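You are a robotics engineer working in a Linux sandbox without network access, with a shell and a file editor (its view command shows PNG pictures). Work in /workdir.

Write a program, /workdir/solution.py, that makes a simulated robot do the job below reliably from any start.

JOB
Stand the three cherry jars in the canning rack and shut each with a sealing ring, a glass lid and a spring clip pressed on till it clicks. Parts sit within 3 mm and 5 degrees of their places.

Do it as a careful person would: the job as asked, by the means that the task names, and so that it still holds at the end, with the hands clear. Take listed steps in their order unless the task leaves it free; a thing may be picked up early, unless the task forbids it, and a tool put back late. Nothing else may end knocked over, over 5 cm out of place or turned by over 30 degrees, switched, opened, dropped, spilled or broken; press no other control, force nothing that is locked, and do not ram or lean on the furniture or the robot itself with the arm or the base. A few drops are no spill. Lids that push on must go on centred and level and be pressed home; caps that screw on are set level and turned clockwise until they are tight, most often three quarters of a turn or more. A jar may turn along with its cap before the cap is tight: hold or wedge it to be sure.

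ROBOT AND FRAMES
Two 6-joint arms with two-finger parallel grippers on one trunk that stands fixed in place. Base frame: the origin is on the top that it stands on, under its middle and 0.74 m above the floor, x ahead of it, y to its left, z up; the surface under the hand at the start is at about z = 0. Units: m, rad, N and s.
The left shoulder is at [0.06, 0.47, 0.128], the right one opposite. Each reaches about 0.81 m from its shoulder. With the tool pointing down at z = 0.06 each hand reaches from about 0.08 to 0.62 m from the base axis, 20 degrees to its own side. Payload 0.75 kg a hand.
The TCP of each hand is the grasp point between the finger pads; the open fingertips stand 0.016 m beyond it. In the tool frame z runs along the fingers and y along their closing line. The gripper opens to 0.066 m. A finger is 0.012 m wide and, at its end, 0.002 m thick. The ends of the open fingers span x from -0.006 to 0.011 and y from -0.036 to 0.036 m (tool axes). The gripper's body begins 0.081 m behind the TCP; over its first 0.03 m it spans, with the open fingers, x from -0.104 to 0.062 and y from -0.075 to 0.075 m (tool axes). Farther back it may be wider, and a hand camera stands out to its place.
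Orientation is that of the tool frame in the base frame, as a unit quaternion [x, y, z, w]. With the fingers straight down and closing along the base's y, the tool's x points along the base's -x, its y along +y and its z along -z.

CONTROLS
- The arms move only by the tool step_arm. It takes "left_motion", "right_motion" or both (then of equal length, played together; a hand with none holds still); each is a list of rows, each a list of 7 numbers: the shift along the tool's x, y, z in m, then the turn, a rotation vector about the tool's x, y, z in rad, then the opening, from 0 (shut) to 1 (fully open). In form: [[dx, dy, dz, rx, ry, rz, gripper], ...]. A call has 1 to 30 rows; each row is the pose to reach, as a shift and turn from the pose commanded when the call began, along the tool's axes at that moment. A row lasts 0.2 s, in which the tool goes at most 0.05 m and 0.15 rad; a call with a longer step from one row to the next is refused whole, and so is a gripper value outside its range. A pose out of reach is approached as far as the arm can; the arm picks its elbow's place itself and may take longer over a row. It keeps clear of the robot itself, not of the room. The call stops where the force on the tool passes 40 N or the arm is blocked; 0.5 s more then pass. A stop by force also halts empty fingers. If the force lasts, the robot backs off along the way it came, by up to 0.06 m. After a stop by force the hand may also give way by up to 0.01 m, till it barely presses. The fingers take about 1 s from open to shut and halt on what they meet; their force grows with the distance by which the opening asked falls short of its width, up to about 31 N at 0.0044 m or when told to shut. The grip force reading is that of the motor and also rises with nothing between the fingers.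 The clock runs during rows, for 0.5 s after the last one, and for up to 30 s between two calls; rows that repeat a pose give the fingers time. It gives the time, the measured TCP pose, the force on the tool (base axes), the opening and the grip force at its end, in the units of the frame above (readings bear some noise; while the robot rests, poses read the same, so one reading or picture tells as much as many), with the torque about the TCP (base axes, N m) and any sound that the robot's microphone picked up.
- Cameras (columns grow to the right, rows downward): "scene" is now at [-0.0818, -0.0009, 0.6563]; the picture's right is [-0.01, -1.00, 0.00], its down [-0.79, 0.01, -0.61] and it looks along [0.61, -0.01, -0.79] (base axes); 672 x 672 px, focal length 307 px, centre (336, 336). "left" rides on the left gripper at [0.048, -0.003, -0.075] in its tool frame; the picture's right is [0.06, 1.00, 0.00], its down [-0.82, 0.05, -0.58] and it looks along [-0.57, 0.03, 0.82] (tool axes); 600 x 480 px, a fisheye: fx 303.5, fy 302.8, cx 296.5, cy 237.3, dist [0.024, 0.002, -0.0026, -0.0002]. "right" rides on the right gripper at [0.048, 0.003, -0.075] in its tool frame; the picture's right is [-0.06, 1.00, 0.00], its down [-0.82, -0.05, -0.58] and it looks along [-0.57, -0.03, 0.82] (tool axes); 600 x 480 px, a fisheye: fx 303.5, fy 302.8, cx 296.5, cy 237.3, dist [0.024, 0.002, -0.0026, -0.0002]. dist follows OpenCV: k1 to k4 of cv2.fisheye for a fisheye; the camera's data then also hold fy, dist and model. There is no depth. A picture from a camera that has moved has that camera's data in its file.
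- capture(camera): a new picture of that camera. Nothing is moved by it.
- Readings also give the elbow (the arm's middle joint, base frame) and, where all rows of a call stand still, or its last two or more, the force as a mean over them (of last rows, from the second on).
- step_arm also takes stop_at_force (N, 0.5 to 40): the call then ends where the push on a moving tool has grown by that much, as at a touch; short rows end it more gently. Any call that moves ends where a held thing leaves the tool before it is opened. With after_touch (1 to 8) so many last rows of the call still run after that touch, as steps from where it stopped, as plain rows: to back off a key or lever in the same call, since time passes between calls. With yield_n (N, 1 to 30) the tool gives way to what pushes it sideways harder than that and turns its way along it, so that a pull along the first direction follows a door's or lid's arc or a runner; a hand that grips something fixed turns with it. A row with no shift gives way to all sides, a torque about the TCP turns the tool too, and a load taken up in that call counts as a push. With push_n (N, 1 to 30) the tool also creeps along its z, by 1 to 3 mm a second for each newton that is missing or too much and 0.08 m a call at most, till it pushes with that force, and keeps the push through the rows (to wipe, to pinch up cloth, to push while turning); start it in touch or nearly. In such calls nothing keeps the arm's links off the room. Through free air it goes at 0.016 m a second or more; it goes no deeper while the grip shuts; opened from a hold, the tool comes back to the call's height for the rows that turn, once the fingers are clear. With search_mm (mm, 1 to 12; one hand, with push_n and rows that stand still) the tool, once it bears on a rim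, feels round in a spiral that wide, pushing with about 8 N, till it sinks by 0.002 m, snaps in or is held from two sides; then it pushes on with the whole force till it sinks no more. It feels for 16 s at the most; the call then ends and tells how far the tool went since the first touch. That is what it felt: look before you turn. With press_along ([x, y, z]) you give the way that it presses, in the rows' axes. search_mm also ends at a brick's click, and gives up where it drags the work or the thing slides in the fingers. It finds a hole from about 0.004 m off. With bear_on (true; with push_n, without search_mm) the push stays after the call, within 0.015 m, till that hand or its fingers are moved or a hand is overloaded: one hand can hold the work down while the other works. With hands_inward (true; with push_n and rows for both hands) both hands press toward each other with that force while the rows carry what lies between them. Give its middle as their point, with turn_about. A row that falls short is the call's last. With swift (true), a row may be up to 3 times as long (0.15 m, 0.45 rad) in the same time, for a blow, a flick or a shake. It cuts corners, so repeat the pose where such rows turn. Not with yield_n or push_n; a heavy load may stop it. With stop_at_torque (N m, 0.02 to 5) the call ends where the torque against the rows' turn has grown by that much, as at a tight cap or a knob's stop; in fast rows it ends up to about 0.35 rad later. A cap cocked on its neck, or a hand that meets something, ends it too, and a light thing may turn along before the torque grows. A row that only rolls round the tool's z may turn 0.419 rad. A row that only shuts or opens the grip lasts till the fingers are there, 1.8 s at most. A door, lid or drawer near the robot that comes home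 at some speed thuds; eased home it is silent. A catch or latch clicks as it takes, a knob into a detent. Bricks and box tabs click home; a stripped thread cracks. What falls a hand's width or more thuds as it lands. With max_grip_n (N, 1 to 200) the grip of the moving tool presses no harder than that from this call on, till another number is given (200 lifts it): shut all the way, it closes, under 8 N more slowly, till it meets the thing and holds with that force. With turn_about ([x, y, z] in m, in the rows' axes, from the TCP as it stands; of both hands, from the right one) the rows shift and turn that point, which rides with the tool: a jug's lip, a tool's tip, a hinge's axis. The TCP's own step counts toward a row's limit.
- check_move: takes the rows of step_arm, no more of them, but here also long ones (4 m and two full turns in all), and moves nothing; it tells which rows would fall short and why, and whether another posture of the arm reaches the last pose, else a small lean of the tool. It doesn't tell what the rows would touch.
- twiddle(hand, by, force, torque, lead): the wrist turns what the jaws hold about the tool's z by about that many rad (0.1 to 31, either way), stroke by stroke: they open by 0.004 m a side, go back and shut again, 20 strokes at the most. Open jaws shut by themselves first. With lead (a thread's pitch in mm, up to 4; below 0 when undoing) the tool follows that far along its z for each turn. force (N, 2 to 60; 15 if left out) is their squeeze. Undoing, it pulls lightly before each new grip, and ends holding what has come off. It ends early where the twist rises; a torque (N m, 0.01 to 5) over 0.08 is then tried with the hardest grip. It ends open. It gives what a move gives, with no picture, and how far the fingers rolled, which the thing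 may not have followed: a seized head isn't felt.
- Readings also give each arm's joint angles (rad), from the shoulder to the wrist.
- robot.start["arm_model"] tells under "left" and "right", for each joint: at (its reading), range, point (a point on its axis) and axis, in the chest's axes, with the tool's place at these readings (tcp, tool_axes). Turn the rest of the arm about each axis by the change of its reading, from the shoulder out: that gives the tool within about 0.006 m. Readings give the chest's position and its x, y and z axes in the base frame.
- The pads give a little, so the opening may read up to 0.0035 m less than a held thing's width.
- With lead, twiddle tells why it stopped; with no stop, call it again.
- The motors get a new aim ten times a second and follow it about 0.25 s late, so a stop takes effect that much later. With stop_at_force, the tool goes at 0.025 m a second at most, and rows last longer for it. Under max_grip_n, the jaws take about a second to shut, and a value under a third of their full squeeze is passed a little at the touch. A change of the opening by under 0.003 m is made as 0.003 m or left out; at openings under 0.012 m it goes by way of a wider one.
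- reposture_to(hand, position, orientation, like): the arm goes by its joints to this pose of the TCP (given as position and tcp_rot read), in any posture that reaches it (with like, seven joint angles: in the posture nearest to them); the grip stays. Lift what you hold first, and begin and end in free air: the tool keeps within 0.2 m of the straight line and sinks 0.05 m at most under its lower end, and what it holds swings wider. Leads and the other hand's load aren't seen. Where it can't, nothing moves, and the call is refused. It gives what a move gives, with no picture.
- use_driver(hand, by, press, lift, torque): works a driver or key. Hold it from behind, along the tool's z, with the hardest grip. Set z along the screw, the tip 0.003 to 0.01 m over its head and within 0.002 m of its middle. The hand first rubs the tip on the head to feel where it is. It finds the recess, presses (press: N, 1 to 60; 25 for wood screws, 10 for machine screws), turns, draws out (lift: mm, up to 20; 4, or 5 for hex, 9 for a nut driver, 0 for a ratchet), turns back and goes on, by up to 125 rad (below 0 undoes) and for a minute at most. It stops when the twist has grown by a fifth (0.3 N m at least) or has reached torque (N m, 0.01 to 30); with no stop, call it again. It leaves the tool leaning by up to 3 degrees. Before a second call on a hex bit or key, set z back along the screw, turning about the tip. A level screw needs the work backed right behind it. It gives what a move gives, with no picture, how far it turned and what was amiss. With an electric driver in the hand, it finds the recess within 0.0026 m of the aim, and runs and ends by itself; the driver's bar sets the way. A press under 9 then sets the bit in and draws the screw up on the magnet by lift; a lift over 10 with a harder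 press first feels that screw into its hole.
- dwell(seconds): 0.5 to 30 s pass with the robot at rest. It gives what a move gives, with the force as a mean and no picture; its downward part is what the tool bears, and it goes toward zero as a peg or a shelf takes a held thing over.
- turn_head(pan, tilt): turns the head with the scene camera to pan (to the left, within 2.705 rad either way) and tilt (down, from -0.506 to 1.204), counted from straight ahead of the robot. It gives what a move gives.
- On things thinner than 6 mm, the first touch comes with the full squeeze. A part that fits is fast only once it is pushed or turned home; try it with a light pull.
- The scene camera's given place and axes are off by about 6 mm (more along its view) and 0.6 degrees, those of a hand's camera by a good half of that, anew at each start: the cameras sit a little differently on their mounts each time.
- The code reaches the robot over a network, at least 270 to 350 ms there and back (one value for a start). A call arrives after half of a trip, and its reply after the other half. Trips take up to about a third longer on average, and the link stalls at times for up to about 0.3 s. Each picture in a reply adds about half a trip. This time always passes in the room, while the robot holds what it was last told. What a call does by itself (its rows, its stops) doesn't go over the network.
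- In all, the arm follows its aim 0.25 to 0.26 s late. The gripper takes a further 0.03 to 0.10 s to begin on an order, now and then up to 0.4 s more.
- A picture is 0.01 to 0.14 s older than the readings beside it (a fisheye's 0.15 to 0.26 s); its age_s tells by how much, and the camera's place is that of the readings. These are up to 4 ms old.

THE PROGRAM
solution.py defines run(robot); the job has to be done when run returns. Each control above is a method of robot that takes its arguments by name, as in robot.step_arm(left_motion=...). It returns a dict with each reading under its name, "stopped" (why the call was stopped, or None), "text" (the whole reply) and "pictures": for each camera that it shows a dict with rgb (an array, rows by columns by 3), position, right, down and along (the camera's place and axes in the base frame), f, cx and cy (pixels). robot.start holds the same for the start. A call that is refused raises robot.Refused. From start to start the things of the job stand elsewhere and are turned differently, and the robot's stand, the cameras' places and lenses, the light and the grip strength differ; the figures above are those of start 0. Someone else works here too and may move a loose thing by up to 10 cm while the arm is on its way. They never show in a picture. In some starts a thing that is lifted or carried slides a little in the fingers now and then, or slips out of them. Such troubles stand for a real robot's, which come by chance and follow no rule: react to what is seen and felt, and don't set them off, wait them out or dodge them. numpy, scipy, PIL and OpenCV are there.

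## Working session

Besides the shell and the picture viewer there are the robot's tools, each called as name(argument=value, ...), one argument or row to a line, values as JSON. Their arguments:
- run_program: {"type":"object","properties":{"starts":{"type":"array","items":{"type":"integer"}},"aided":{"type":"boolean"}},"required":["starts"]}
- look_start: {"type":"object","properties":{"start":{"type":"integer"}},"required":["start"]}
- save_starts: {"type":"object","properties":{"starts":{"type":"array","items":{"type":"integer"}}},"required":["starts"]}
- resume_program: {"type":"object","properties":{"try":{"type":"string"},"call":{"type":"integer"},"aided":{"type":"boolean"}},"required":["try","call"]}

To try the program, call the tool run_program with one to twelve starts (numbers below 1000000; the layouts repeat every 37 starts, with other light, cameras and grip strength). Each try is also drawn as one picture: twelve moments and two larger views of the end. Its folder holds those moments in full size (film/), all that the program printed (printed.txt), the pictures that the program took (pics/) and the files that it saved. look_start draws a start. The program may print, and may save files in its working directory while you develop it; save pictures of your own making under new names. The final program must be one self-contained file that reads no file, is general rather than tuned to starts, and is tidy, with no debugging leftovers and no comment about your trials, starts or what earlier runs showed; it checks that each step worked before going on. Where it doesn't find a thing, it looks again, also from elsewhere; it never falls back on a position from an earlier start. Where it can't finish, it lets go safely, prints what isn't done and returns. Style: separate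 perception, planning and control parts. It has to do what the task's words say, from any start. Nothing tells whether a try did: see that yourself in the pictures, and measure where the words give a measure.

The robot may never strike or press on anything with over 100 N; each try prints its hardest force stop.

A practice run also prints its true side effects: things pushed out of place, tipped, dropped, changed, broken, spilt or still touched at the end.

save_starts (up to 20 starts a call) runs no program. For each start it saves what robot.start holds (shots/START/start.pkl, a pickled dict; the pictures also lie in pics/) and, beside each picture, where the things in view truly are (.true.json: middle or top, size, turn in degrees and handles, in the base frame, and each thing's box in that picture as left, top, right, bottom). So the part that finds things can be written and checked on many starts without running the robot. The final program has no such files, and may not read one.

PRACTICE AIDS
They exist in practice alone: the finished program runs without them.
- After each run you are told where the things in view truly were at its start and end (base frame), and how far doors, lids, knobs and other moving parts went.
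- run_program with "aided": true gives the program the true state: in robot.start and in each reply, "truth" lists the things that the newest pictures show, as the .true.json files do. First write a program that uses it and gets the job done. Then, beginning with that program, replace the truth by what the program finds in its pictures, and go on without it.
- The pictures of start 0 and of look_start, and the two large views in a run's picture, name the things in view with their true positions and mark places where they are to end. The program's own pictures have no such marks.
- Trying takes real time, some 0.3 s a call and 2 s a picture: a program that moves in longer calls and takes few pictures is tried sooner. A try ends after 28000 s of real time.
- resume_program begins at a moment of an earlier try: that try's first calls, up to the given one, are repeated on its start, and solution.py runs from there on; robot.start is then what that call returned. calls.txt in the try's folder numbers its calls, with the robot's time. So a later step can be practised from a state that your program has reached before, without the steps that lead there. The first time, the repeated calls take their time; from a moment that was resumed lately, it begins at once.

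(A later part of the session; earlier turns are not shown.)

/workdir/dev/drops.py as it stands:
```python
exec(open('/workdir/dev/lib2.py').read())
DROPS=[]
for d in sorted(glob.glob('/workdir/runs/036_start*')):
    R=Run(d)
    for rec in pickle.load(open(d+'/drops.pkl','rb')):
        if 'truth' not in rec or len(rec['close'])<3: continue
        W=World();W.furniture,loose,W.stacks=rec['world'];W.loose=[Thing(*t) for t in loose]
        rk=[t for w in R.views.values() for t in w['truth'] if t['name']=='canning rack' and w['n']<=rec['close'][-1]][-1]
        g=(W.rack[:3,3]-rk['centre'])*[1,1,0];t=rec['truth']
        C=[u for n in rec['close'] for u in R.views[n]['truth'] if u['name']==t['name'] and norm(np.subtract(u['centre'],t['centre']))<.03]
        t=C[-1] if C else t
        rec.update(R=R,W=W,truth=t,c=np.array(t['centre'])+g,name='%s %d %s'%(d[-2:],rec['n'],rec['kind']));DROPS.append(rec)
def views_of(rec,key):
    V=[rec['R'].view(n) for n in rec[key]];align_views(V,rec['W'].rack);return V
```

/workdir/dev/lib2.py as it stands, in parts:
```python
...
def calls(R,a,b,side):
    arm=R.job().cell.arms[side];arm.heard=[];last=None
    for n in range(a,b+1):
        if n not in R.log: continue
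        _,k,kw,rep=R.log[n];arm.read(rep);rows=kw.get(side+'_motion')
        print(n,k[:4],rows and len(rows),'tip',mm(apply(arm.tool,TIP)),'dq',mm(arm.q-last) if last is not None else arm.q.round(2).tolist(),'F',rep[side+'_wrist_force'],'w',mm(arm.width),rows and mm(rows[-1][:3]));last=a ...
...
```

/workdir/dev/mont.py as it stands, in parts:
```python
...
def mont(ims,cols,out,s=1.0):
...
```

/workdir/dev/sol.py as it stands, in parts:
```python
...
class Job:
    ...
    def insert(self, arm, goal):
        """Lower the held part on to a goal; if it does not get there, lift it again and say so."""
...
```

```bash
cd /workdir; cat dev/src/80_scout.py
```

```text
# =====================================================================================
# The job
# =====================================================================================

class Scout:
    """Learns the arms' errors and finds the things, and finds them again when they have moved."""

    TABLE = ((0.0, -0.68), (0.7, 0.68))
    SPOTS = ((0.22, 0.53), (0.44, 0.52), (0.5, 0.28), (0.44, 0.06), (0.18, 0.06), (0.09, 0.22), (0.26, 0.3))
    STAGGERS = (0.04, -0.04, 0.0, 0.08, -0.08)
    CALIBRATION_VIEWS = 7
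    LIKELY = {"jar": 0.15, "ring": 0.22, "lid": 0.22, "clip": 0.24}
    CERTAIN = {"jar": 0.25, "ring": 0.3, "lid": 0.28, "clip": 0.3}
    # How far off its seat a part may be measured: sideways, in height and in tilt.
    LIMITS = {"jar": (0.003, 0.003, rad(4)), "ring": (0.0015, 0.0013, rad(2.2)),
              "lid": (0.002, 0.002, rad(3.5)), "clip": (0.0022, 0.005, rad(8))}

    def __init__(self, cell):
        self.cell, self.world = cell, cell.world
        self.fruitless = Counter()

    def explore(self):
        """Learn the arms' errors at the rack, then look over the whole table for the parts."""
        for _ in range(3):
            self.take_overview()
            if self.calibrate():
                break
        else:
            raise Trouble("the hand cameras don't make out the rack")
        views, plans = self.survey(self.table_spots(0.0))
        self.measure_furniture(views)
        found = {kind: self.candidates(kind, views, plans, 3, []) for kind in SEATS}
        found["jar"] = distinct(found["jar"] + [Thing("jar", jar.frame, jar.score / 2) for jar in self.world.loose])
        self.world.loose = [thing for things in found.values() for thing in things[:3]]
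        self.cell.unexplored = []

    def take_overview(self):
        """Find the furniture and the jars roughly."""
        view = self.cell.overview()
        for name in ("rack", "ring board", "clip board", "pot", "leaflet"):
            found = find(name, [view], [Plan(*self.TABLE, 0.004)], 1)
            if found and found[0].score > 0.25:
                self.world.furniture[name] = found[0].frame
        if "rack" not in self.world.furniture:
            raise Trouble("the rack is not to be seen")
        self.world.loose = [jar for jar in find("jar", [view], [Plan(*self.TABLE, 0.002)], 3)[:3]
                            if jar.score > self.LIKELY["jar"]]
        self.cell.unexplored = [Box(pose(), (1.0, 1.0, 0.03 if len(self.world.loose) == 3 else JAR_HEIGHT))]

    def calibrate(self):
        """Look at the rack's holes from many postures; tells whether one model fits all the views."""
        calibration = Calibration(self.cell.models, self.world.rack)
        for side in SIDES:
            arm, used = self.cell.free_arm(side), 0
            lens = View(self.cell.link.start["pictures"][side], pose())
            postures = rack_viewpoints(self.cell.planner(arm), calibration.rack[:3, 3], 60)
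            for _ in range(2 * self.CALIBRATION_VIEWS):
                gains = [calibration.gain(side, q, lens) - travel(arm.q, q) for q in postures]
                self.cell.go(arm, postures.pop(np.argmax(gains)))
                view = arm.look()
                match = match_holes(view, calibration.rack, *((0.04, 0.125, 0.09) if used < 2 else (0.02, 0.05, 0.03)))
                if match is not None:
                    used += 1
                    if calibration.add(side, arm.q, view, *match[:2]) > 1.0:
                        return False
                    self.world.furniture["rack"] = calibration.rack
                if used == self.CALIBRATION_VIEWS:
                    break
            else:
                return False
        return True

    def table_spots(self, stagger):
        """Points that cover the table, each with the arm that is to look at it."""
        return [(side, np.array([x + stagger, sign * (y + stagger), 0.0]))
                for side, sign in (("right", -1), ("left", 1)) for x, y in self.SPOTS]

    def survey(self, spots):
        """Views of those spots that can be looked at, and the plans that they cover."""
        views, plans = [], []
        for side, spot in spots:
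            with suppress(Trouble):
                self.cell.open_hand(self.cell.arms[side])
                views.append(self.cell.look_at(self.cell.free_arm(side), spot, 0.3, slant=0.0))
                plans.append(Plan.around(spot, 0.17, 0.0015))
        if not views:
            raise Trouble("the hands can't look round")
        return views, plans

    def measure_furniture(self, views):
        """Make the places of the furniture exact, with a look of their own for the tall things."""
        furniture = self.world.furniture
        for name in sorted(furniture.keys() - {"rack"}):
            centre = furniture[name][:3, 3]
            good = best_views(views, centre, 4)
            if name in ("pot", "leaflet"):
                front = centre - (POT_RADIUS * X if name == "pot" else 0.0)
                good = [self.cell.look_at(self.cell.free_arm(self.cell.nearest_side(front)), front, 0.33, along=X)]
            found = place(place(Thing(name, furniture[name]), good, 0.012, 8), good, 0.002) if good else None
            if found and found.score > 0.2:
                furniture[name] = found.frame

    def candidates(self, kind, views, plans, count, known):
        """Likely things of a kind in the views, other than those known; best first."""
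        taken = [thing.position for thing in known if thing.kind == kind or kind == "lid"]
        if kind == "lid":
            taken += list(apply(self.world.rack, CUPS))
        else:
            taken += [self.world.part(kind, cup).position
                      for cup, stack in enumerate(self.world.stacks) if kind in stack]
        return [thing for thing in find(kind, views, plans, count + len(taken)) if thing.score > self.LIKELY[kind]
                and all(norm((thing.position - other)[:2]) > 0.025 for other in taken)]

    def fallen(self, kind, views, plan, without=None):
        """Likely things of a kind that lie anyhow on a plan, other than those known; best first."""
        barred = self.cell.fixtures + [shape for name in self.world.furniture.keys() & {"pot", "leaflet"}
                                       for shape in furniture_shapes(name, self.world.furniture[name])]
        barred += [Drum(pose(middle(thing)), 0.015, -0.015, 0.015)
                   for thing in self.world.things(without) if thing.kind == kind]
        return [thing for thing in find_fallen(kind, views, plan, self.world, without)
                if thing.score > 0.75 * self.LIKELY[kind]
                and (middle(thing)[2] < 0.07 or self.world.on_rack(thing.position))
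                and min(shape.distance(middle(thing)) for shape in barred) > 0.008]

    def inspect(self, thing, side):
        """Measure a loose thing from close by; returns the views, or None if it is not there."""
        arm, views = self.cell.free_arm(side), []
        for _ in range(3):
            views.append(self.cell.look_at(arm, middle(thing), 0.17, views))
            if len(views) > 1 + thing.guessed:
                found = self.measure(thing, views)
                if found.score > self.CERTAIN[thing.kind]:
                    thing.frame, thing.score, thing.guessed = found.frame, found.score, False
                    return views
        return None

    def measure(self, thing, views):
        """The thing as the views show it, at or near the place where it is taken to be."""
        align_views(views, self.world.rack)
        kind, options = thing.kind, [self.fitted(thing, views)]
        if thing.guessed or options[0].score < 1.3 * self.CERTAIN[kind]:
            plan = Plan.around(middle(thing), 0.04, 0.001)
            others = [other for other in self.world.loose if other is not thing]
            guesses = [Thing(kind, self.world.seat(kind, cup) @ spin) for cup in self.world.seats_near(thing, 0.04)
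                       for spin in about_z(9 if kind == "clip" else 1)]
            guesses += self.fallen(kind, views, plan, thing)[:1]
            guesses += self.candidates(kind, views, [plan] * len(views), 1, others)[:1]
            options = options[thing.guessed:] + [self.fitted(guess, views) for guess in guesses]
        return max(options, key=by_score, default=Thing(kind, thing.frame))

    def fitted(self, thing, views):
        ring = self.world.ring_under(thing)
        state = "gone" if ring is None else ring_state(ring, views)
        if state != "gone":
            # The ring shows more plainly than the glass over it, so the lid is known by veiling the ring.
            return Thing("lid", thing.frame, 0.5 * (state == "veiled"))
        rough = place(thing, views, 0.002, 9)
        return max(place(rough, views, 0.001, 7), rough, key=by_score)

    def confirm(self, arm, thing, views):
        """Take a last look at a thing that the hand is poised over."""
        view = self.cell.look(arm, thing.position)
        if self.world.ring_under(thing) is not None:
            return
        align_views(views + [view], self.world.rack)
        seen = place(thing, views + [view], 0.001)
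        score, share = likeness(look_of(seen), seen.frame, view)
        if share > 0.3 and score < 0.4 * thing.score:
            raise Trouble("it has moved")
        thing.frame = seen.frame

    def sits(self, arm, thing, cup):
        """Look whether a part that was just let go sits as it should."""
        views = [self.cell.look(arm, thing.position)]
        if thing.kind in ("jar", "lid"):
            thing.frame = self.world.seat(thing.kind, cup)
        for _ in range(2):
            views.append(self.cell.look_at(arm, middle(thing), 0.17, views, slant=0.6))
            seen = self.measure(thing, views)
            if seen.score > self.LIKELY[thing.kind]:
                thing.frame = seen.frame
                off = inv(self.world.seat(thing.kind, cup)) @ seen.frame
                errors = norm(off[:2, 3]), abs(off[2, 3]), angle_between(off[:3, 2], Z)
                if np.less(errors, self.LIMITS[thing.kind]).all():
                    return thing.kind != "lid" or ring_state(self.world.part("ring", cup), views) == "veiled"
        return False

    def check_top(self, cup, views):
        """Make sure that the ring or lid on top in a cup is still there; if not, it is missing from now on."""
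        ring, kind = self.world.part("ring", cup), list(self.world.stacks[cup])[-1]
        if kind == "lid":
            there = ring_state(ring, views) == "veiled"
        else:
            seen = place(ring, views, 0.001, 3)
            score = max(likeness(LOOKS["ring"], seen.frame, view)[0] for view in views)
            there = score > self.LIKELY["ring"] and norm((seen.position - ring.position)[:2]) < 0.003
        if not there:
            self.world.missing = self.world.part(kind, cup)
            del self.world.stacks[cup][kind]
            raise Trouble(f"the {kind} under it is no longer in its place")

    def search(self, kind):
        """Find a thing that is missing, and count it among the loose ones."""
        try:
            for thing in self.hints(kind) if self.fruitless[kind] < len(self.STAGGERS) else []:
                thing.guessed = True
                self.world.loose.append(thing)
                with suppress(Trouble):
                    if self.inspect(thing, self.cell.nearest_side(thing.position)):
                        return thing
                self.world.loose.remove(thing)
        finally:
            self.world.missing = None
        self.fruitless[kind] += 1
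        raise Trouble(f"no {kind} is to be found")

    def hints(self, kind):
        """Guesses at a missing thing: on a seat under the place where it was last, round that, then anywhere."""
        last = self.world.missing
        if last is not None:
            yield from (Thing(kind, self.world.seat(kind, cup)) for cup in self.world.seats_near(last, 0.06))
            side, foot = self.cell.nearest_side(last.position), last.position * (1, 1, 0)
            views, plans = self.survey([(side, foot + 0.05 * step) for step in spokes(3)])
            align_views(views, self.world.rack)
            yield from distinct(self.candidates(kind, views, plans, 2, self.world.loose)
                                + self.fallen(kind, views, Plan.around(foot, 0.14, 0.005)))[:3]
        views, plans = self.survey(self.table_spots(self.STAGGERS[self.fruitless[kind]]))
        found = self.candidates(kind, views, plans, 2, self.world.loose)
        for view, plan in zip(views, plans):
            found += self.fallen(kind, best_views(views, np.r_[plan.xy.mean((0, 1)), 0.0], 3) or [view], plan)
        yield from distinct(found)[:4]

    def find_rack(self, arm):
        """Look at the rack from above, wherever within a hand's width it has gone."""
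        views = []
        for _ in range(2):
            views.append(self.cell.look_at(arm, self.world.rack[:3, 3], 0.3, views))
            if views[-1].rack is not None:
                return
            for guess in find("rack", views[-1:], [Plan.around(self.world.rack[:3, 3], 0.14, 0.002)], 1)[:1]:
                swing = wrap(bearing(guess.frame[:, 0]) - bearing(self.world.rack[:, 0]), 2 * np.pi / 3)
                rack = locate_rack(views[-1], flat_pose(*guess.position, bearing(self.world.rack[:, 0]) + swing))
                if rack is not None:
                    self.world.furniture["rack"] = rack
                    return
        raise Trouble("the rack is not to be found")
```

```bash
cd /workdir; cat dev/src/90_job.py
```

```text
class Job:
    """Puts the parts in their places one by one, and checks each."""

    MOST_TRIES = 15
    LIFT = 0.025
    # The heights above its seat at which a part is centred on the way down; at the last it is let go.
    STOPS = {"jar": (0.026, 0.0), "ring": (0.009, 0.0045), "lid": (0.014, 0.0005), "clip": (0.032, 0.012, 0.0025)}
    PRESSES = (14, 20, 25, 29, 32, 35)

    def __init__(self, robot):
        self.cell = Workcell(robot)
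        self.world = self.cell.world
        self.scout = Scout(self.cell)
        self.current = None

    @property
    def clicked(self):
        return "snap" in self.cell.link.heard

    def do(self):
        """Go on till no step is left that is worth another try."""
        self.cell.link.take_over()
        self.scout.explore()
        tries = Counter()
        while True:
            kind, cup = next((step for step in self.open_steps() if tries[step] < self.MOST_TRIES), (None, None))
            if kind is None:
                return
            tries[kind, cup] += 1
            try:
                self.let_go()
                self.advance(kind, cup)
            except MISHAPS as trouble:
                print(f"{kind} for cup {cup + 1}: {trouble}")

    def open_steps(self):
        """The parts (kind, cup) that can be worked on next: jars, rings, lids, then clips, the far ones first."""
        for height, kind in enumerate(SEATS):
            shoulder = self.cell.arms["left" if kind in ("jar", "clip") else "right"].nominal.shoulder
            for cup in np.argsort(-norm(apply(self.world.rack, CUPS) - shoulder, axis=1)):
                if len(self.world.stacks[cup]) == height:
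                    yield kind, cup

    def advance(self, kind, cup):
        """Bring a part one move nearer to being fast in its place."""
        if self.world.missing is not None or all(thing.kind != kind for thing in self.world.loose):
            self.recover(kind if self.world.missing is None else self.world.missing.kind)
            return
        if self.current not in self.world.loose or self.current.kind != kind:
            self.current = self.choose(kind)
        move, views = self.prepare(self.current, cup)
        arm = self.cell.free_arm(move.side)
        self.pick(arm, self.current, move, views)
        if move.final:
            self.seat(arm, cup, move)
        else:
            self.set_down(arm, move.goal)

    def recover(self, kind):
        """Find a missing part; one that has fallen squarely on to a seat may stay there."""
        self.current = thing = self.scout.search(kind)
        for cup in self.world.seats_near(thing, 0.004):
            self.accept(self.cell.free_arm(self.cell.nearest_side(thing.position)), thing, cup)

    def choose(self, kind):
        """The loose thing of a kind to go on with: one that is on the rack, else the easiest to pick up."""
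        def price(thing):
            picks = Handling(self.cell.models, self.cell.obstacles(thing), kind).picks(thing)
            return min(least(picks), 9.0) - thing.score - 5 * self.world.on_rack(thing.position)

        return min((thing for thing in self.world.loose if thing.kind == kind), key=price)

    def plan(self, thing, cup):
        """The next move with a thing; where nothing else will do, the fingers may graze what is round it."""
        seatings = plan_seatings(self.cell.models, self.world, self.cell.fixtures, thing.kind, cup, thing)
        moves = (Handling(self.cell.models, self.cell.obstacles(thing), thing.kind, graze).plan(thing, seatings)
                 for graze in (0.0, 0.002, 0.004))
        return next((move for move in moves if move.side is not None), Move())

    def prepare(self, thing, cup):
        """Measure a thing and plan its next move."""
        views = self.scout.inspect(thing, self.plan(thing, cup).side or self.cell.nearest_side(thing.position))
        if views is None:
            self.world.loose.remove(thing)
            self.world.missing = thing
            raise Trouble("it is not where it was seen")
        move = self.plan(thing, cup)
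        if move.side is None:
            self.current = None
            raise Trouble("there is no way to get it to its seat")
        return move, views

    def pick(self, arm, thing, move, views):
        """Grip a thing as the move has it, and lift it."""
        grasp, spin = move.grasp, inv(thing.frame) @ move.source
        planned, entry = move.source @ grasp.tool, move.source[:3, :3] @ grasp.entry
        thing.failed += (planned[:3, :3],)
        arm.grip(grasp.opening)
        self.cell.go(arm, arm.model.joints(shifted(planned, entry + APPROACH * Z)))
        self.scout.confirm(arm, thing, views)
        thing.frame = thing.frame @ spin
        goal, up = thing.frame @ grasp.tool, unit(entry)
        arm.settle(shifted(goal, entry), TIP)
        if arm.lower(goal, TIP, up=up) > 0.003:
            arm.shift(entry)
            raise Trouble("the fingers don't get down round it")
        hold = inv(arm.tool) @ thing.frame
        arm.grip(0.0, grasp.force)
        if abs(arm.width - grasp.width) > min(0.003, 0.6 * grasp.width):
            arm.grip(grasp.opening)
            arm.shift(entry)
            raise Trouble("the fingers did not close on it as they should")
        self.world.loose.remove(thing)
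        arm.take(Load(thing, grasp, centred(hold, grasp), arm.width))
        arm.shift(self.LIFT * unit(up + Z))
        self.check_hold(arm)
        thing.failed = ()

    def check_hold(self, arm, views=()):
        """Make sure that the thing is still held, and see how it sits in the fingers now."""
        load = arm.load
        if not arm.holding:
            raise Trouble("it has slipped out of the fingers")
        if views:
            seen = place_held(Thing(load.thing.kind, arm.tool @ load.hold), views, arm.tool)
            if seen.score > self.scout.LIKELY[seen.kind]:
                load.hold = inv(arm.tool) @ seen.frame

    def carry(self, arm, goal, height):
        """Bring the held thing above a goal, keeping to the pose that it is to have there."""
        self.cell.go(arm, arm.model.joints(shifted(goal, height * Z) @ inv(arm.load.hold)))

    def set_down(self, arm, goal):
        """Lay the held thing on the table."""
        kind = arm.load.thing.kind
        self.carry(arm, goal, HEADROOM[kind])
        self.check_hold(arm, [self.cell.look(arm, goal[:3, 3])])
        tool, point = goal @ inv(arm.load.hold), arm.load.hold[:3, 3]
        arm.settle(shifted(tool, 0.012 * Z), point, 0.003)
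        arm.lower(tool, point, 0.002)
        self.release(arm)

    def release(self, arm):
        """Open the fingers and lift them clear; the thing counts as loose there, or as missing if it had gone."""
        load = arm.load
        load.thing.frame = arm.tool @ load.hold
        if arm.holding:
            self.world.loose.append(load.thing)
        else:
            self.world.missing = load.thing
        arm.take(None)
        arm.grip(load.grasp.opening)
        closing = arm.tool[:3, 1]
        arm.shift(HEADROOM[load.thing.kind] * unit(Z - closing[2] * closing))
        if self.world.missing is load.thing:
            raise Trouble("it has fallen")

    def seat(self, arm, cup, move):
        """Put the held part on its seat."""
        thing, kind = arm.load.thing, arm.load.thing.kind
        spin = flat_pose(0, 0, 0, bearing((inv(self.world.seat(kind, cup)) @ move.goal)[:, 0]))
        for _ in range(3):
            self.carry(arm, self.world.seat(kind, cup) @ spin, HEADROOM[kind])
            self.cell.link.heard.clear()
            if self.aim(arm, cup) and self.insert(arm, self.world.seat(kind, cup) @ spin):
                self.release(arm)
                self.accept(arm, thing, cup)
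                return
        raise Trouble("it does not go down on to its seat")

    def aim(self, arm, cup):
        """Above a seat, see where rack and held part are; tells whether the seat is still below."""
        kind, helper = arm.load.thing.kind, self.cell.other(arm)
        seat = self.world.seat(kind, cup)[:3, 3]
        views = []
        if kind != "ring":
            held = apply(arm.tool @ arm.load.hold, HULLS[kind].mean(0))
            views.append(self.cell.look_at(helper, held - 0.01 * Z, 0.19, slant=0.85, along=arm.tool[:3, 1]))
            arm.hide(views[0], [np.sign((views[0].eye - held) @ arm.tool[:3, 1])])
        views.append(self.cell.look(arm, seat))
        if kind == "ring":
            jar = place_under_ring(self.world.part("jar", cup), views[0])
            if jar.score > self.scout.CERTAIN["jar"]:
                self.world.stacks[cup]["jar"] = inv(self.world.rack) @ jar.frame
                views[0].rack = self.world.rack
        if all(view.rack is None for view in views):
            self.scout.find_rack(helper)
        align_views(views, self.world.rack)
        self.check_hold(arm, views)
        self.cell.park(helper)
        if norm(self.world.seat(kind, cup)[:3, 3] - seat) > 0.006:
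            return False
        if kind in ("lid", "clip"):
            self.scout.check_top(cup, views)
        return True

    def insert(self, arm, goal):
        """Lower the held part on to a goal; if it does not get there, lift it again and say so."""
        kind, hold = arm.load.thing.kind, arm.load.hold
        tool, point = goal @ inv(hold), hold[:3, 3]
        arm.settle(shifted(tool, self.STOPS[kind][0] * Z), point)
        for height in self.STOPS[kind][1:]:
            left = arm.lower(shifted(tool, height * Z), point, 0.0025 if kind in ("jar", "lid") else 0.001)
            self.check_hold(arm)
            if left > 0.004:
                arm.shift((HEADROOM[kind] - height - left) * Z)
                return False
        if kind == "ring":
            arm.trim(tool, point, 0.0004)
        elif kind != "clip":
            arm.rest()
        return True

    def press(self, part, forces):
        """Press on a part with shut fingers, harder and harder till it clicks; returns how much too high it stays."""
        side, tool = plan_press(self.cell.models, self.cell.obstacles(), part)
        arm, before = self.cell.free_arm(side), self.world.rack
        arm.grip(0.0, 10)
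        self.cell.go(arm, arm.model.joints(shifted(tool, 0.03 * Z)))
        self.cell.look(arm, part.position)
        tool = self.world.rack @ inv(before) @ tool
        try:
            arm.settle(shifted(tool, 0.009 * Z), TIP)
            arm.lower(shifted(tool, -0.003 * Z), TIP)
            for force in forces:
                if not self.clicked:
                    arm.press(force)
        except Trouble as trouble:
            print(f"While pressing on the {part.kind}: {trouble}")
        excess = arm.miss(tool, TIP)[2]
        arm.shift(0.03 * Z)
        return excess

    def accept(self, arm, thing, cup):
        """Count a part as being in its place if it is seen to sit there and stands the test of a press."""
        if not self.scout.sits(arm, thing, cup):
            raise Trouble("it does not sit as it should")
        if thing.kind == "lid":
            excess = self.press(thing, (8,))
            if abs(excess) > 0.003:
                thing.frame = shifted(thing.frame, np.sign(excess) * 0.003 * Z)
                raise Trouble("it does not lie flat on its ring")
        if thing.kind == "clip":
            self.press(thing, self.PRESSES)
            if not self.clicked:
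                raise Trouble("it has not clicked")
        self.world.loose.remove(thing)
        self.world.stacks[cup][thing.kind] = inv(self.world.rack) @ thing.frame

    def let_go(self):
        """Set down what is still held, and lift the hands clear."""
        for arm in self.cell.arms.values():
            if arm.load is not None and arm.holding:
                self.set_aside(arm)
            if arm.load is not None:
                self.release(arm)
            if self.cell.planner(arm).clearance(arm.q)[0] < 0.01:
                with suppress(Trouble):
                    arm.shift(0.04 * Z)

    def set_aside(self, arm):
        """Lay the held thing on a free spot or, failing that, back where it was."""
        load = arm.load
        handling = Handling(self.cell.models, self.cell.obstacles(), load.thing.kind)
        for rest in RESTS[load.thing.kind][::-1 if load.thing.kind == "clip" else 1]:
            stages = handling.stages(rest)
            away = norm(stages[:, :2, 3] - arm.tool[:2, 3], axis=1)
            releases = handling.releases(stages, away, rest.tilts)
            for _, goal in handling.landings([(arm.side, load.grasp)], *releases).values():
                with suppress(Trouble):
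                    self.set_down(arm, goal)
                if arm.load is None or not arm.holding:
                    return
        self.set_down(arm, load.thing.frame)

    def undone(self):
        return [f"{kind} for cup {cup + 1}"
                for cup, stack in enumerate(self.world.stacks) for kind in SEATS if kind not in stack]


def run(robot):
    job = Job(robot)
    for step in (job.do, job.let_go, job.cell.withdraw):
        try:
            step()
        except MISHAPS as trouble:
            print(f"Gave up: {trouble}")
    undone = job.undone()
    print("Not done: " + "; ".join(undone) if undone else "All three jars are in the rack and shut.")
```

```bash
cd /workdir/runs/039_start1031; wc -l calls.txt; head -5 calls.txt | cut -c1-250; ls pics | head -20; grep -n capture calls.txt | awk '{printf "%s | ", $0} END {print ""}' | cut -c1-6000
```

```text
643 calls.txt
1 0.9 s reposture_to
2 2.0 s reposture_to
3 6.2 s step_arm
4 9.1 s step_arm
5 10.5 s turn_head
000_left.json
000_left.png
000_right.json
000_right.png
000_scene.json
000_scene.png
007_scene.json
007_scene.png
011_left.json
011_left.png
015_left.json
015_left.png
021_left.json
021_left.png
026_left.json
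026_left.png
030_left.json
030_left.png
034_left.json
034_left.png
6:6 10.8 s capture | 9:9 24.8 s capture | 12:12 32.5 s capture | 16:16 46.2 s capture | 20:20 58.2 s capture | 23:23 65.8 s capture | 26:26 70.5 s capture | 29:29 76.0 s capture | 33:33 86.2 s capture | 36:36 94.0 s capture | 39:39 100.4 s capture | 42:42 108.8 s capture | 45:45 112.9 s capture | 48:48 117.0 s capture | 51:51 121.7 s capture | 54:54 126.5 s capture | 57:57 130.5 s capture | 60:60 135.1 s capture | 63:63 139.3 s capture | 66:66 143.5 s capture | 69:69 149.3 s capture | 72:72 153.2 s capture | 76:76 160.6 s capture | 79:79 165.7 s capture | 82:82 169.9 s capture | 85:85 173.9 s capture | 88:88 179.1 s capture | 91:91 183.0 s capture | 94:94 186.8 s capture | 97:97 191.4 s capture | 100:100 196.2 s capture | 103:103 230.6 s capture | 106:106 236.3 s capture | 110:110 242.1 s capture | 119:119 270.2 s capture | 121:121 272.0 s capture | 130:130 292.7 s capture | 133:133 298.9 s capture | 136:136 304.5 s capture | 139:139 309.3 s capture | 143:143 315.3 s capture | 152:152 338.1 s capture | 154:154 339.9 s capture | 166:166 361.9 s capture | 169:169 368.1 s capture | 172:172 373.3 s capture | 175:175 377.4 s capture | 179:179 387.8 s capture | 188:188 413.6 s capture | 190:190 415.4 s capture | 198:198 431.2 s capture | 201:201 435.6 s capture | 205:205 446.6 s capture | 208:208 451.3 s capture | 212:212 459.4 s capture | 221:221 482.0 s capture | 228:228 493.3 s capture | 231:231 498.0 s capture | 234:234 506.6 s capture | 237:237 511.1 s capture | 241:241 518.3 s capture | 250:250 541.1 s capture | 259:259 555.8 s capture | 262:262 560.4 s capture | 265:265 568.0 s capture | 268:268 572.9 s capture | 272:272 581.1 s capture | 279:279 596.6 s capture | 291:291 616.2 s capture | 294:294 621.1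 s capture | 297:297 626.5 s capture | 300:300 631.2 s capture | 304:304 638.9 s capture | 312:312 660.5 s capture | 314:314 662.2 s capture | 322:322 677.7 s capture | 325:325 684.7 s capture | 329:329 696.4 s capture | 338:338 713.8 s capture | 341:341 718.3 s capture | 345:345 724.6 s capture | 355:355 755.7 s capture | 357:357 757.5 s capture | 370:370 785.1 s capture | 373:373 791.7 s capture | 379:379 812.9 s capture | 389:389 836.0 s capture | 392:392 842.6 s capture | 396:396 849.9 s capture | 405:405 870.6 s capture | 407:407 872.5 s capture | 411:411 887.5 s capture | 418:418 900.4 s capture | 421:421 904.8 s capture | 424:424 910.2 s capture | 427:427 925.2 s capture | 430:430 930.5 s capture | 433:433 942.2 s capture | 436:436 945.8 s capture | 439:439 955.0 s capture | 442:442 960.8 s capture | 445:445 968.1 s capture | 448:448 974.3 s capture | 451:451 980.8 s capture | 454:454 987.0 s capture | 457:457 993.9 s capture | 460:460 1001.4 s capture | 463:463 1008.1 s capture | 466:466 1011.6 s capture | 469:469 1021.3 s capture | 472:472 1027.2 s capture | 475:475 1034.4 s capture | 478:478 1040.5 s capture | 481:481 1048.3 s capture | 484:484 1054.7 s capture | 487:487 1062.7 s capture | 490:490 1069.0 s capture | 493:493 1076.9 s capture | 496:496 1082.9 s capture | 499:499 1091.0 s capture | 502:502 1096.9 s capture | 506:506 1118.8 s capture | 509:509 1123.6 s capture | 514:514 1140.6 s capture | 522:522 1158.7 s capture | 529:529 1170.7 s capture | 532:532 1175.7 s capture | 536:536 1182.2 s capture | 545:545 1213.0 s capture | 547:547 1214.8 s capture | 556:556 1237.9 s capture | 559:559 1244.6 s capture | 565:565 1265.1 s capture | 580:580 1301.0 s capture | 583:583 1308.2 s capture | 587:587 1320.7 s capture | 594:594 1336.8 s capture | 601:601 1349.6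 s capture | 604:604 1353.9 s capture | 608:608 1361.8 s capture | 617:617 1387.8 s capture | 619:619 1389.8 s capture | 628:628 1412.1 s capture | 631:631 1417.9 s capture | 635:635 1429.0 s capture | 
```

```bash
cd /workdir; cat dev/h2.py; cat dev/mk2.sh; cat dev/mont.py; cat dev/f5.py; cat dev/x31.py
```

```text
# ---- dev harness 2
import pickle, time, traceback, sys, functools
np.set_printoptions(precision=1,suppress=True,linewidth=200)
deg=np.degrees
KIND={'open cherry jar':'jar','sealing ring':'ring','glass lid':'lid','spring clip':'clip'}
CENTRE={'clip':-.0065*Z,'lid':.0095*Z,'jar':.0425*Z,'ring':.0045*X+.0015*Z}
class Spy:
    def __init__(s,robot):
        s._r=robot; s.start=robot.start; s.Refused=robot.Refused; s.log=[]; s.truth=robot.start.get('truth') or []; s.n=0; s.clock=0; s.rack=None; s.last={}
    def __getattr__(s,k):
        if k.startswith('__'): raise AttributeError(k)
        def call(**kw):
            if s.n>CAP: raise SystemExit
            cut=k=='step_arm' and inject(kw)
            d=getattr(s._r,k)(**kw); s.n+=1
            if cut: d=dict(d,stopped='injected: the held thing left the tool')
            s.n+=0; s.clock=d.get('clock',s.clock)
            if k=='capture':
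                s.truth=d.get('truth') or []
                for t in s.truth:
                    if t['name']=='canning rack': s.rack=t
            else:
                s.log.append((s.n,k,kw,{a:b for a,b in d.items() if a not in('truth','pictures','text')}))
                if d.get('heard') or d.get('stopped'): T('!!',k,d.get('heard'),d.get('stopped'))
            return d
        return call
TR=open('trace.txt','w');VIEWS=[];EVENTS=[];JOB=None
def T(*a): print('%4d %4.0fs'%(SPY.n,SPY.clock),*a,file=TR,flush=True)
def mm(v): return (np.asarray(v)*1e3).round(1)
def gauge():
    if SPY.rack is None or 'rack' not in JOB.world.furniture: return 0*X
    return (JOB.world.rack[:3,3]-SPY.rack['centre'])*[1,1,0]
def versus(thing,truth=None):
    c=apply(thing.frame,CENTRE[thing.kind]);C=[t for t in (truth or SPY.truth) if KIND.get(t['name'])==thing.kind]
    s='at %s tilt %.0f'%(mm(c).round(),deg(np.arccos(min(1,np.abs(thing.frame[2,:3]).max()))))
    if not C: return s
    t=min(C,key=lambda t:norm(c-t['centre']));return s+' err %s T(tilt %d z %s)'%(mm(c-t['centre']-gauge()),t['tilt'],mm(t['foot_top_z']))
def wrap_method(cls,name,after=None,before=None):
    f=getattr(cls,name)
    @functools.wraps(f)
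    def g(*a,**k):
        if before: before(*a,**k)
        r=f(*a,**k)
        if after: after(r,*a,**k)
        return r
    setattr(cls,name,g)
def stack(): return [f.name for f in traceback.extract_stack() if f.name not in('g','<lambda>','stack','keep_view','look','look_at','<listcomp>')][-3:]
def keep_view(v,side,arm=None):
    v.n=SPY.n;loads={a.side:(a.load.thing.kind,a.tool@a.load.hold,a.tool) for a in JOB.cell.arms.values() if a.load}
    VIEWS.append(dict(n=SPY.n,side=side,tag=stack(),truth=SPY.truth,view={k:x for k,x in vars(v).items() if k not in('rgb','clear','fields')},
        q=arm and arm.q,width=arm and arm.width,loads=loads,rack=JOB.world.furniture.get('rack'),loose=[(t.kind,t.frame) for t in JOB.world.loose],stacks=[dict(s) for s in JOB.world.stacks]))
wrap_method(Arm,'look',lambda v,arm:keep_view(v,arm.side,arm))
wrap_method(Workcell,'overview',lambda v,c:keep_view(v,'scene'))
def after_look(v,cell,arm,target):
    VIEWS[-1].update(target=target,seen_rack=v.rack)
    if norm((target-cell.world.rack[:3,3])[:2])<RACK_RADIUS+.03:
        T('   rack',arm.side[0],stack()[-1],'none' if v.rack is None else '%s yaw %.1f'%(mm(v.rack[:3,3]),deg(bearing(v.rack[:,0]))))
wrap_method(Workcell,'look',after_look)
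wrap_method(Calibration,'add',lambda r,c,side,*a:T('cal',side,'%.2f'%r) if r>.5 or len(c.sightings)%7==0 else 0)
def after_explore(r,s):
    allt={}
    for v in VIEWS:
        for t in v['truth']: allt[t['name'],tuple(t['centre'])]=t
    T('gauge',mm(gauge()),{k:mm(f[:2,3]).round() for k,f in s.world.furniture.items()})
    for th in s.world.loose: T('  found',th.kind,'%.2f'%th.score,versus(th,list(allt.values())))
wrap_method(Scout,'explore',after_explore)
wrap_method(Scout,'inspect',lambda r,s,th,side:T('inspect',th.kind,side[0],r and len(r),'%.2f'%th.score,versus(th)))
wrap_method(Scout,'search',lambda r,s,kind:T('FOUND',versus(r)),before=lambda s,kind:T('SEARCH',kind,s.world.missing and mm(s.world.missing.position)));wrap_method(Scout,'survey',before=lambda s,spots:T('survey',len(spots)))
wrap_method(Scout,'find_rack',before=lambda s,arm:T('FIND RACK'))
def lean(F,g): return deg(angle_between((F@g.tool)[:3,2],-Z))
wrap_method(Job,'advance',before=lambda j,k,c:T('=====',k,'cup',c))
wrap_method(Job,'pick',lambda r,j,arm,th,m,v:T('picked w %.1f'%(arm.width*1e3),'hold',mm(arm.load.hold[:3,3]-inv(m.grasp.tool)[:3,3])),
    before=lambda j,arm,th,m,v:T('move',m.side,'g%d'%GRASPS[th.kind].index(m.grasp),'final' if m.final else 'stage %s'%mm(m.goal[:2,3]),'cost %.2f lean %.0f/%.0f'%(m.cost,lean(m.source,m.grasp),lean(m.goal,m.grasp))))
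wrap_method(Arm,'trim',lambda r,a,*x:T('   trim',mm(r)))
wrap_method(Arm,'lower',lambda r,a,goal,point,*x,**k:T('   lower',mm(a.miss(goal,point))))
_pu=place_under_ring
def place_under_ring(j,v):
    r=_pu(j,v);T('   jar under %.2f'%r.score,mm(r.position-j.position));return r
wrap_method(Arm,'grip',lambda r,a,w,*x:T('   shut w %.1f'%(a.width*1e3)) if w==0 else 0)
wrap_method(Arm,'press',lambda r,a,f:T('   press',f,'tip',mm(apply(a.tool,TIP)),SPY.log[-1][3][a.side+'_wrist_force']))
_ph=place_held
def place_held(th,views,tool):
    view=views[0];r=_ph(th,views,tool);d=inv(tool)@r.frame@inv(th.frame)@tool
    T('   held %.2f'%r.score,'shift',mm(apply(d,TIP)-TIP),'rot',deg(to_rotvec(d)).round(1),versus(r,[v for v in VIEWS if v['n']==view.n][0]['truth']));return r
def after_seat(r,j,arm,th,cup):
    off=inv(j.world.seat(th.kind,cup))@th.frame
    T('SEATED' if r else 'NOT SEATED',th.kind,'%.2f'%rating(look_of(th),th.frame,[LASTV[-1]]),'off',mm(off[:3,3]),versus(th))
LASTV=[];wrap_method(Arm,'look',lambda v,arm:LASTV.__setitem__(slice(None),[v]))
wrap_method(Scout,'sits',after_seat)
wrap_method(Job,'press',lambda r,j,p,f:T('PRESSED',p.kind,mm(r),j.clicked))
wrap_method(Job,'__init__',lambda r,j,robot:globals().__setitem__('JOB',j))
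def on_trouble(self,*a): Exception.__init__(self,*a);T('TROUBLE',*a,stack()[:2])
Trouble.__init__=on_trouble
class _P(pickle.Pickler):
    def reducer_override(s,o):
        if isinstance(o,type) and globals().get(o.__name__) is o and o.__module__==__name__: return (eval,('__import__("sys")._cls["%s"]'%o.__name__,))
        if isinstance(o,Spy): return (dict,())
        return NotImplemented
sys._cls=globals()
def checkpoint(name):
    with open(f'ck_{name}.pkl','wb') as f: _P(f).dump((SPY.n,JOB))
wrap_method(Job,'advance',before=lambda j,k,c:checkpoint('%s%d_%d'%(k,c,SPY.n)))
_run=run
def run(robot):
    global SPY
    SPY=Spy(robot); t=time.time()
    try: (globals().get('experiment') or _run)(SPY)
    except SystemExit: print('CAPPED');T('CAPPED')
    except Exception: traceback.print_exc(file=sys.stdout);traceback.print_exc(file=TR)
    finally:
        pickle.dump(dict(log=SPY.log,views=VIEWS),open('log.pkl','wb'))
        T('calls',SPY.n,'pics',len(VIEWS),'real',round(time.time()-t),'cpu',round(time.process_time()))
def resume(robot,run,n):
    import glob
    global JOB
    d='/workdir/runs/'+run;f=max((f for f in glob.glob(d+'/ck_*') if int(f.split('_')[-1][:-4])<=n),key=lambda f:int(f.split('_')[-1][:-4]))
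    JOB=J=pickle.load(open(f,'rb'))[1];J.cell.link.robot=robot;robot.n=n
    log=pickle.load(open(d+'/log.pkl','rb'))['log']
    for a in J.cell.arms.values():
        s=a.side
        for m,k,kw,rep in log:
            if m>n: break
            if k=='reposture_to' and kw['hand']==s: a.aim=pose(kw['position'],Rotation.from_quat(kw['orientation']).as_matrix())
            if k=='step_arm' and s+'_motion' in kw: r=kw[s+'_motion'][-1];a.aim=a.aim@small_pose(np.array(r[:6]));a.opening=r[6]*FULL_OPENING
        a.read(robot.start)
    J.cell.parked=set()
    return J
def truth_near(kind,p): return min((t for t in SPY.truth if KIND.get(t['name'])==kind),key=lambda t:norm(p-np.array(t['centre'])),default=None)

def carried(path,p,start,goal):
    if p.bare<len(p.points):
        tools=p.model.tool(path);low=(tools[:,2,:3]@p.points[p.bare:].T).min(1)+tools[:,2,3]
        T('   carry len %.0f'%(norm(np.diff(tools[:,:3,3],axis=0),axis=1).sum()*1e3),'z',mm(low[np.linspace(0,len(low)-1,7).astype(int)]).round().astype(int))
wrap_method(Planner,'route',carried)

CAP=1150
DROP=dict(armed=False,row=None,arm=None)
def rng():
    if 'rng' not in DROP: DROP['rng']=np.random.default_rng(int(SPY.start['pictures']['scene']['rgb'].sum())%2**31)
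    return DROP['rng']
def arm_drop(arm,corners,pace=.04):
    if DROP['armed'] and arm.load is not None:
        n=len(arm.timed(np.asarray(corners),pace));DROP.update(armed=False,arm=arm,row=min(n-1,int(rng().uniform(.1,1.2)*n)));T('   will drop at row',DROP['row'],'of',n)
wrap_method(Arm,'travel',before=arm_drop)
def inject(kw):
    if DROP['row'] is None: return False
    arm=DROP['arm'];key=arm.side+'_motion';rows=kw[key];k=DROP['row']
    if k>=len(rows): DROP['row']-=len(rows);return False
    k=min(k,26);rows=[list(r) for r in (rows+[rows[-1]]*3)[:k+3]];arm.opening=min(FULL_OPENING,arm.width+.012)
    for r in rows[k+1:]: r[6]=arm.opening/FULL_OPENING
    kw[key]=rows;DROP['row']=None;return True
def tell_bugs(cls,name):
    f=getattr(cls,name)
    @functools.wraps(f)
    def g(*a,**k):
        try: return f(*a,**k)
        except Trouble: raise
        except Exception: T('BUG');traceback.print_exc(file=TR);traceback.print_exc(file=sys.stdout);raise
    setattr(cls,name,g)
for _c,_n in((Job,'advance'),(Job,'let_go'),(Scout,'explore')): tell_bugs(_c,_n)
#!/bin/sh
cd /workdir && cat dev/src/*.py dev/h2.py $1 > solution.py && python3 -m py_compile solution.py
import sys,cv2,numpy as np
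def mont(ims,cols,out,s=1.0):
    ims=[cv2.imread(i) if isinstance(i,str) else i for i in ims]
    h=max(i.shape[0] for i in ims); w=max(i.shape[1] for i in ims)
    rows=(len(ims)+cols-1)//cols
    M=np.zeros((rows*h,cols*w,3),np.uint8)
    for k,i in enumerate(ims):
        if i.ndim==2: i=np.dstack([i]*3)
        M[k//cols*h:k//cols*h+i.shape[0],k%cols*w:k%cols*w+i.shape[1]]=i
    if s!=1: M=cv2.resize(M,None,fx=s,fy=s,interpolation=cv2.INTER_AREA if s<1 else cv2.INTER_CUBIC)
    cv2.imwrite(out,M)
if __name__=='__main__':
    mont(sys.argv[4:],int(sys.argv[2]),sys.argv[1],float(sys.argv[3]))
exec(open('/workdir/dev/drops.py').read())
import os,time,multiprocessing as mp
cv2.setNumThreads(1)
def one(k):
    r=DROPS[k];W=r['W'];J=r['R'].job();cell=J.cell;cell.world=J.world=W;cell.unexplored=[];S=J.scout=Scout(cell);kind=r['kind'];t0=time.time()
    W.loose=[t for t in W.loose if t.kind!=kind or norm(middle(t)-r['c'])>.03]
    th=Thing(kind,pose(r['c']+[.008,-.006,0]-CENTRE[kind]),guessed=True);W.loose.append(th)
    fn='/tmp/f5_%d.pkl'%k
    if len(sys.argv)>2 or not os.path.exists(fn): f=S.measure(th,views_of(r,'close'));pickle.dump((f.frame,f.score),open(fn,'wb'))
    f=Thing(kind,*pickle.load(open(fn,'rb')));th.frame=f.frame;t1=time.time()
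    out=r['name'].ljust(12)+'T%3d z%3d | %.2f e%2.0f t%3.0f'%(r['truth']['tilt'],r['c'][2]*1e3,f.score,1e3*norm(apply(f.frame,CENTRE[kind])-r['c']),deg(np.arccos(f.frame[2,2])))
    cups=W.cups_awaiting(kind)
    if cups:
        m=J.plan(th,cups[0]);out+=' seat%s'%W.seats_near(th,.004)
        out+=' NO WAY' if m.side is None else ' %s g%d %s cost %.1f goal tilt %.0f'%(m.side[0],GRASPS[kind].index(m.grasp),'final' if m.final else 'stage',m.cost,deg(np.arccos(np.clip(m.goal[2,2],-1,1))))
    print(out,'%.0f+%.0fs'%(t1-t0,time.time()-t1),flush=True)
if __name__=='__main__':
    with mp.Pool(2) as P: P.map(one,[k for k,r in enumerate(DROPS) if r['kind'] in sys.argv[1] or r['name'][:6].replace(' ','-') in sys.argv[1]],1)
CAP=1500
PD=dict(jar=.22,ring=.15,lid=.28,clip=.13);NDROP=Counter()
def maybe(arm,corners,pace=.04):
    if arm.load is not None:
        k=arm.load.thing.kind
        if NDROP[k]<1+(k=='clip') and sum(NDROP.values())<4 and rng().uniform()<PD[k]: DROP['armed']=True;NDROP[k]+=1;print('inject',k)
wrap_method(Arm,'travel',before=maybe)
```

```bash
cd /workdir/runs/039_start1031; ls pics | grep png | tr '\n' ' '; cat > /workdir/dev/pm.py <<'E'
import sys,glob,json,cv2,numpy as np
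sys.path.insert(0,'/workdir/dev')
from mont import mont
d=sys.argv[1];a,b=int(sys.argv[2]),int(sys.argv[3]);cols=int(sys.argv[4]);s=float(sys.argv[5])
caps=[l.split() for l in open(d+'/calls.txt') if 'capture' in l]
fs=sorted([f for f in glob.glob(d+'/pics/*.png') if '/000_' not in f],key=lambda f:int(f.split('/')[-1].split('_')[0]))
ims=[]
for c,f in zip(caps,fs):
    if a<=int(c[0])<=b:
        im=cv2.imread(f)[:400];cv2.putText(im,'%s %ss %s'%(c[0],c[1],f.split('/')[-1][:-4]),(5,25),0,.8,(0,255,255),2);ims.append(im)
mont(ims,cols,'/workdir/v/a.png',s)
E
python3 /workdir/dev/pm.py . 221 325 4 0.6
```

```text
000_left.png 000_right.png 000_scene.png 007_scene.png 011_left.png 015_left.png 021_left.png 026_left.png 030_left.png 034_left.png 038_left.png 043_right.png 047_right.png 051_right.png 055_right.png 058_right.png 062_right.png 065_right.png 069_right.png 073_right.png 076_right.png 080_right.png 083_right.png 087_right.png 090_right.png 095_left.png 098_left.png 102_left.png 105_left.png 109_left.png 112_left.png 115_left.png 119_left.png 122_left.png 126_left.png 129_left.png 134_left.png 144_right.png 147_left.png 157_left.png 160_left.png 164_left.png 167_left.png 171_left.png 182_right.png 184_left.png 197_left.png 200_left.png 203_left.png 207_left.png 211_left.png 221_right.png 223_left.png 232_left.png 235_left.png 240_right.png 243_right.png 247_right.png 257_right.png 265_right.png 268_right.png 271_right.png 274_right.png 278_right.png 288_right.png 298_right.png 301_right.png 304_right.png 307_right.png 312_right.png 319_right.png 332_right.png 335_right.png 338_right.png 341_right.png 345_right.png 354_left.png 356_right.png 365_right.png 368_right.png 372_right.png 382_right.png 385_right.png 389_right.png 400_left.png 402_right.png 415_right.png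 418_right.png 425_left.png 435_right.png 439_right.png 443_right.png 452_left.png 454_right.png 459_right.png 466_right.png 469_right.png 472_right.png 475_right.png 478_right.png 482_right.png 485_right.png 488_right.png 491_right.png 494_right.png 497_right.png 500_right.png 503_right.png 507_right.png 510_right.png 513_right.png 516_right.png 519_right.png 522_right.png 525_right.png 528_right.png 532_right.png 535_right.png 538_right.png 541_right.png 544_right.png 547_right.png 550_right.png 553_right.png 558_left.png 561_left.png 566_left.png 574_left.png 581_left.png 585_left.png 589_left.png 598_right.png 600_left.png 610_left.png 613_left.png 619_right.png 634_left.png 638_left.png 642_left.png 649_left.png 656_left.png 659_left.png 663_left.png 673_right.png 675_left.png 684_left.png 687_left.png 691_left.png 
```

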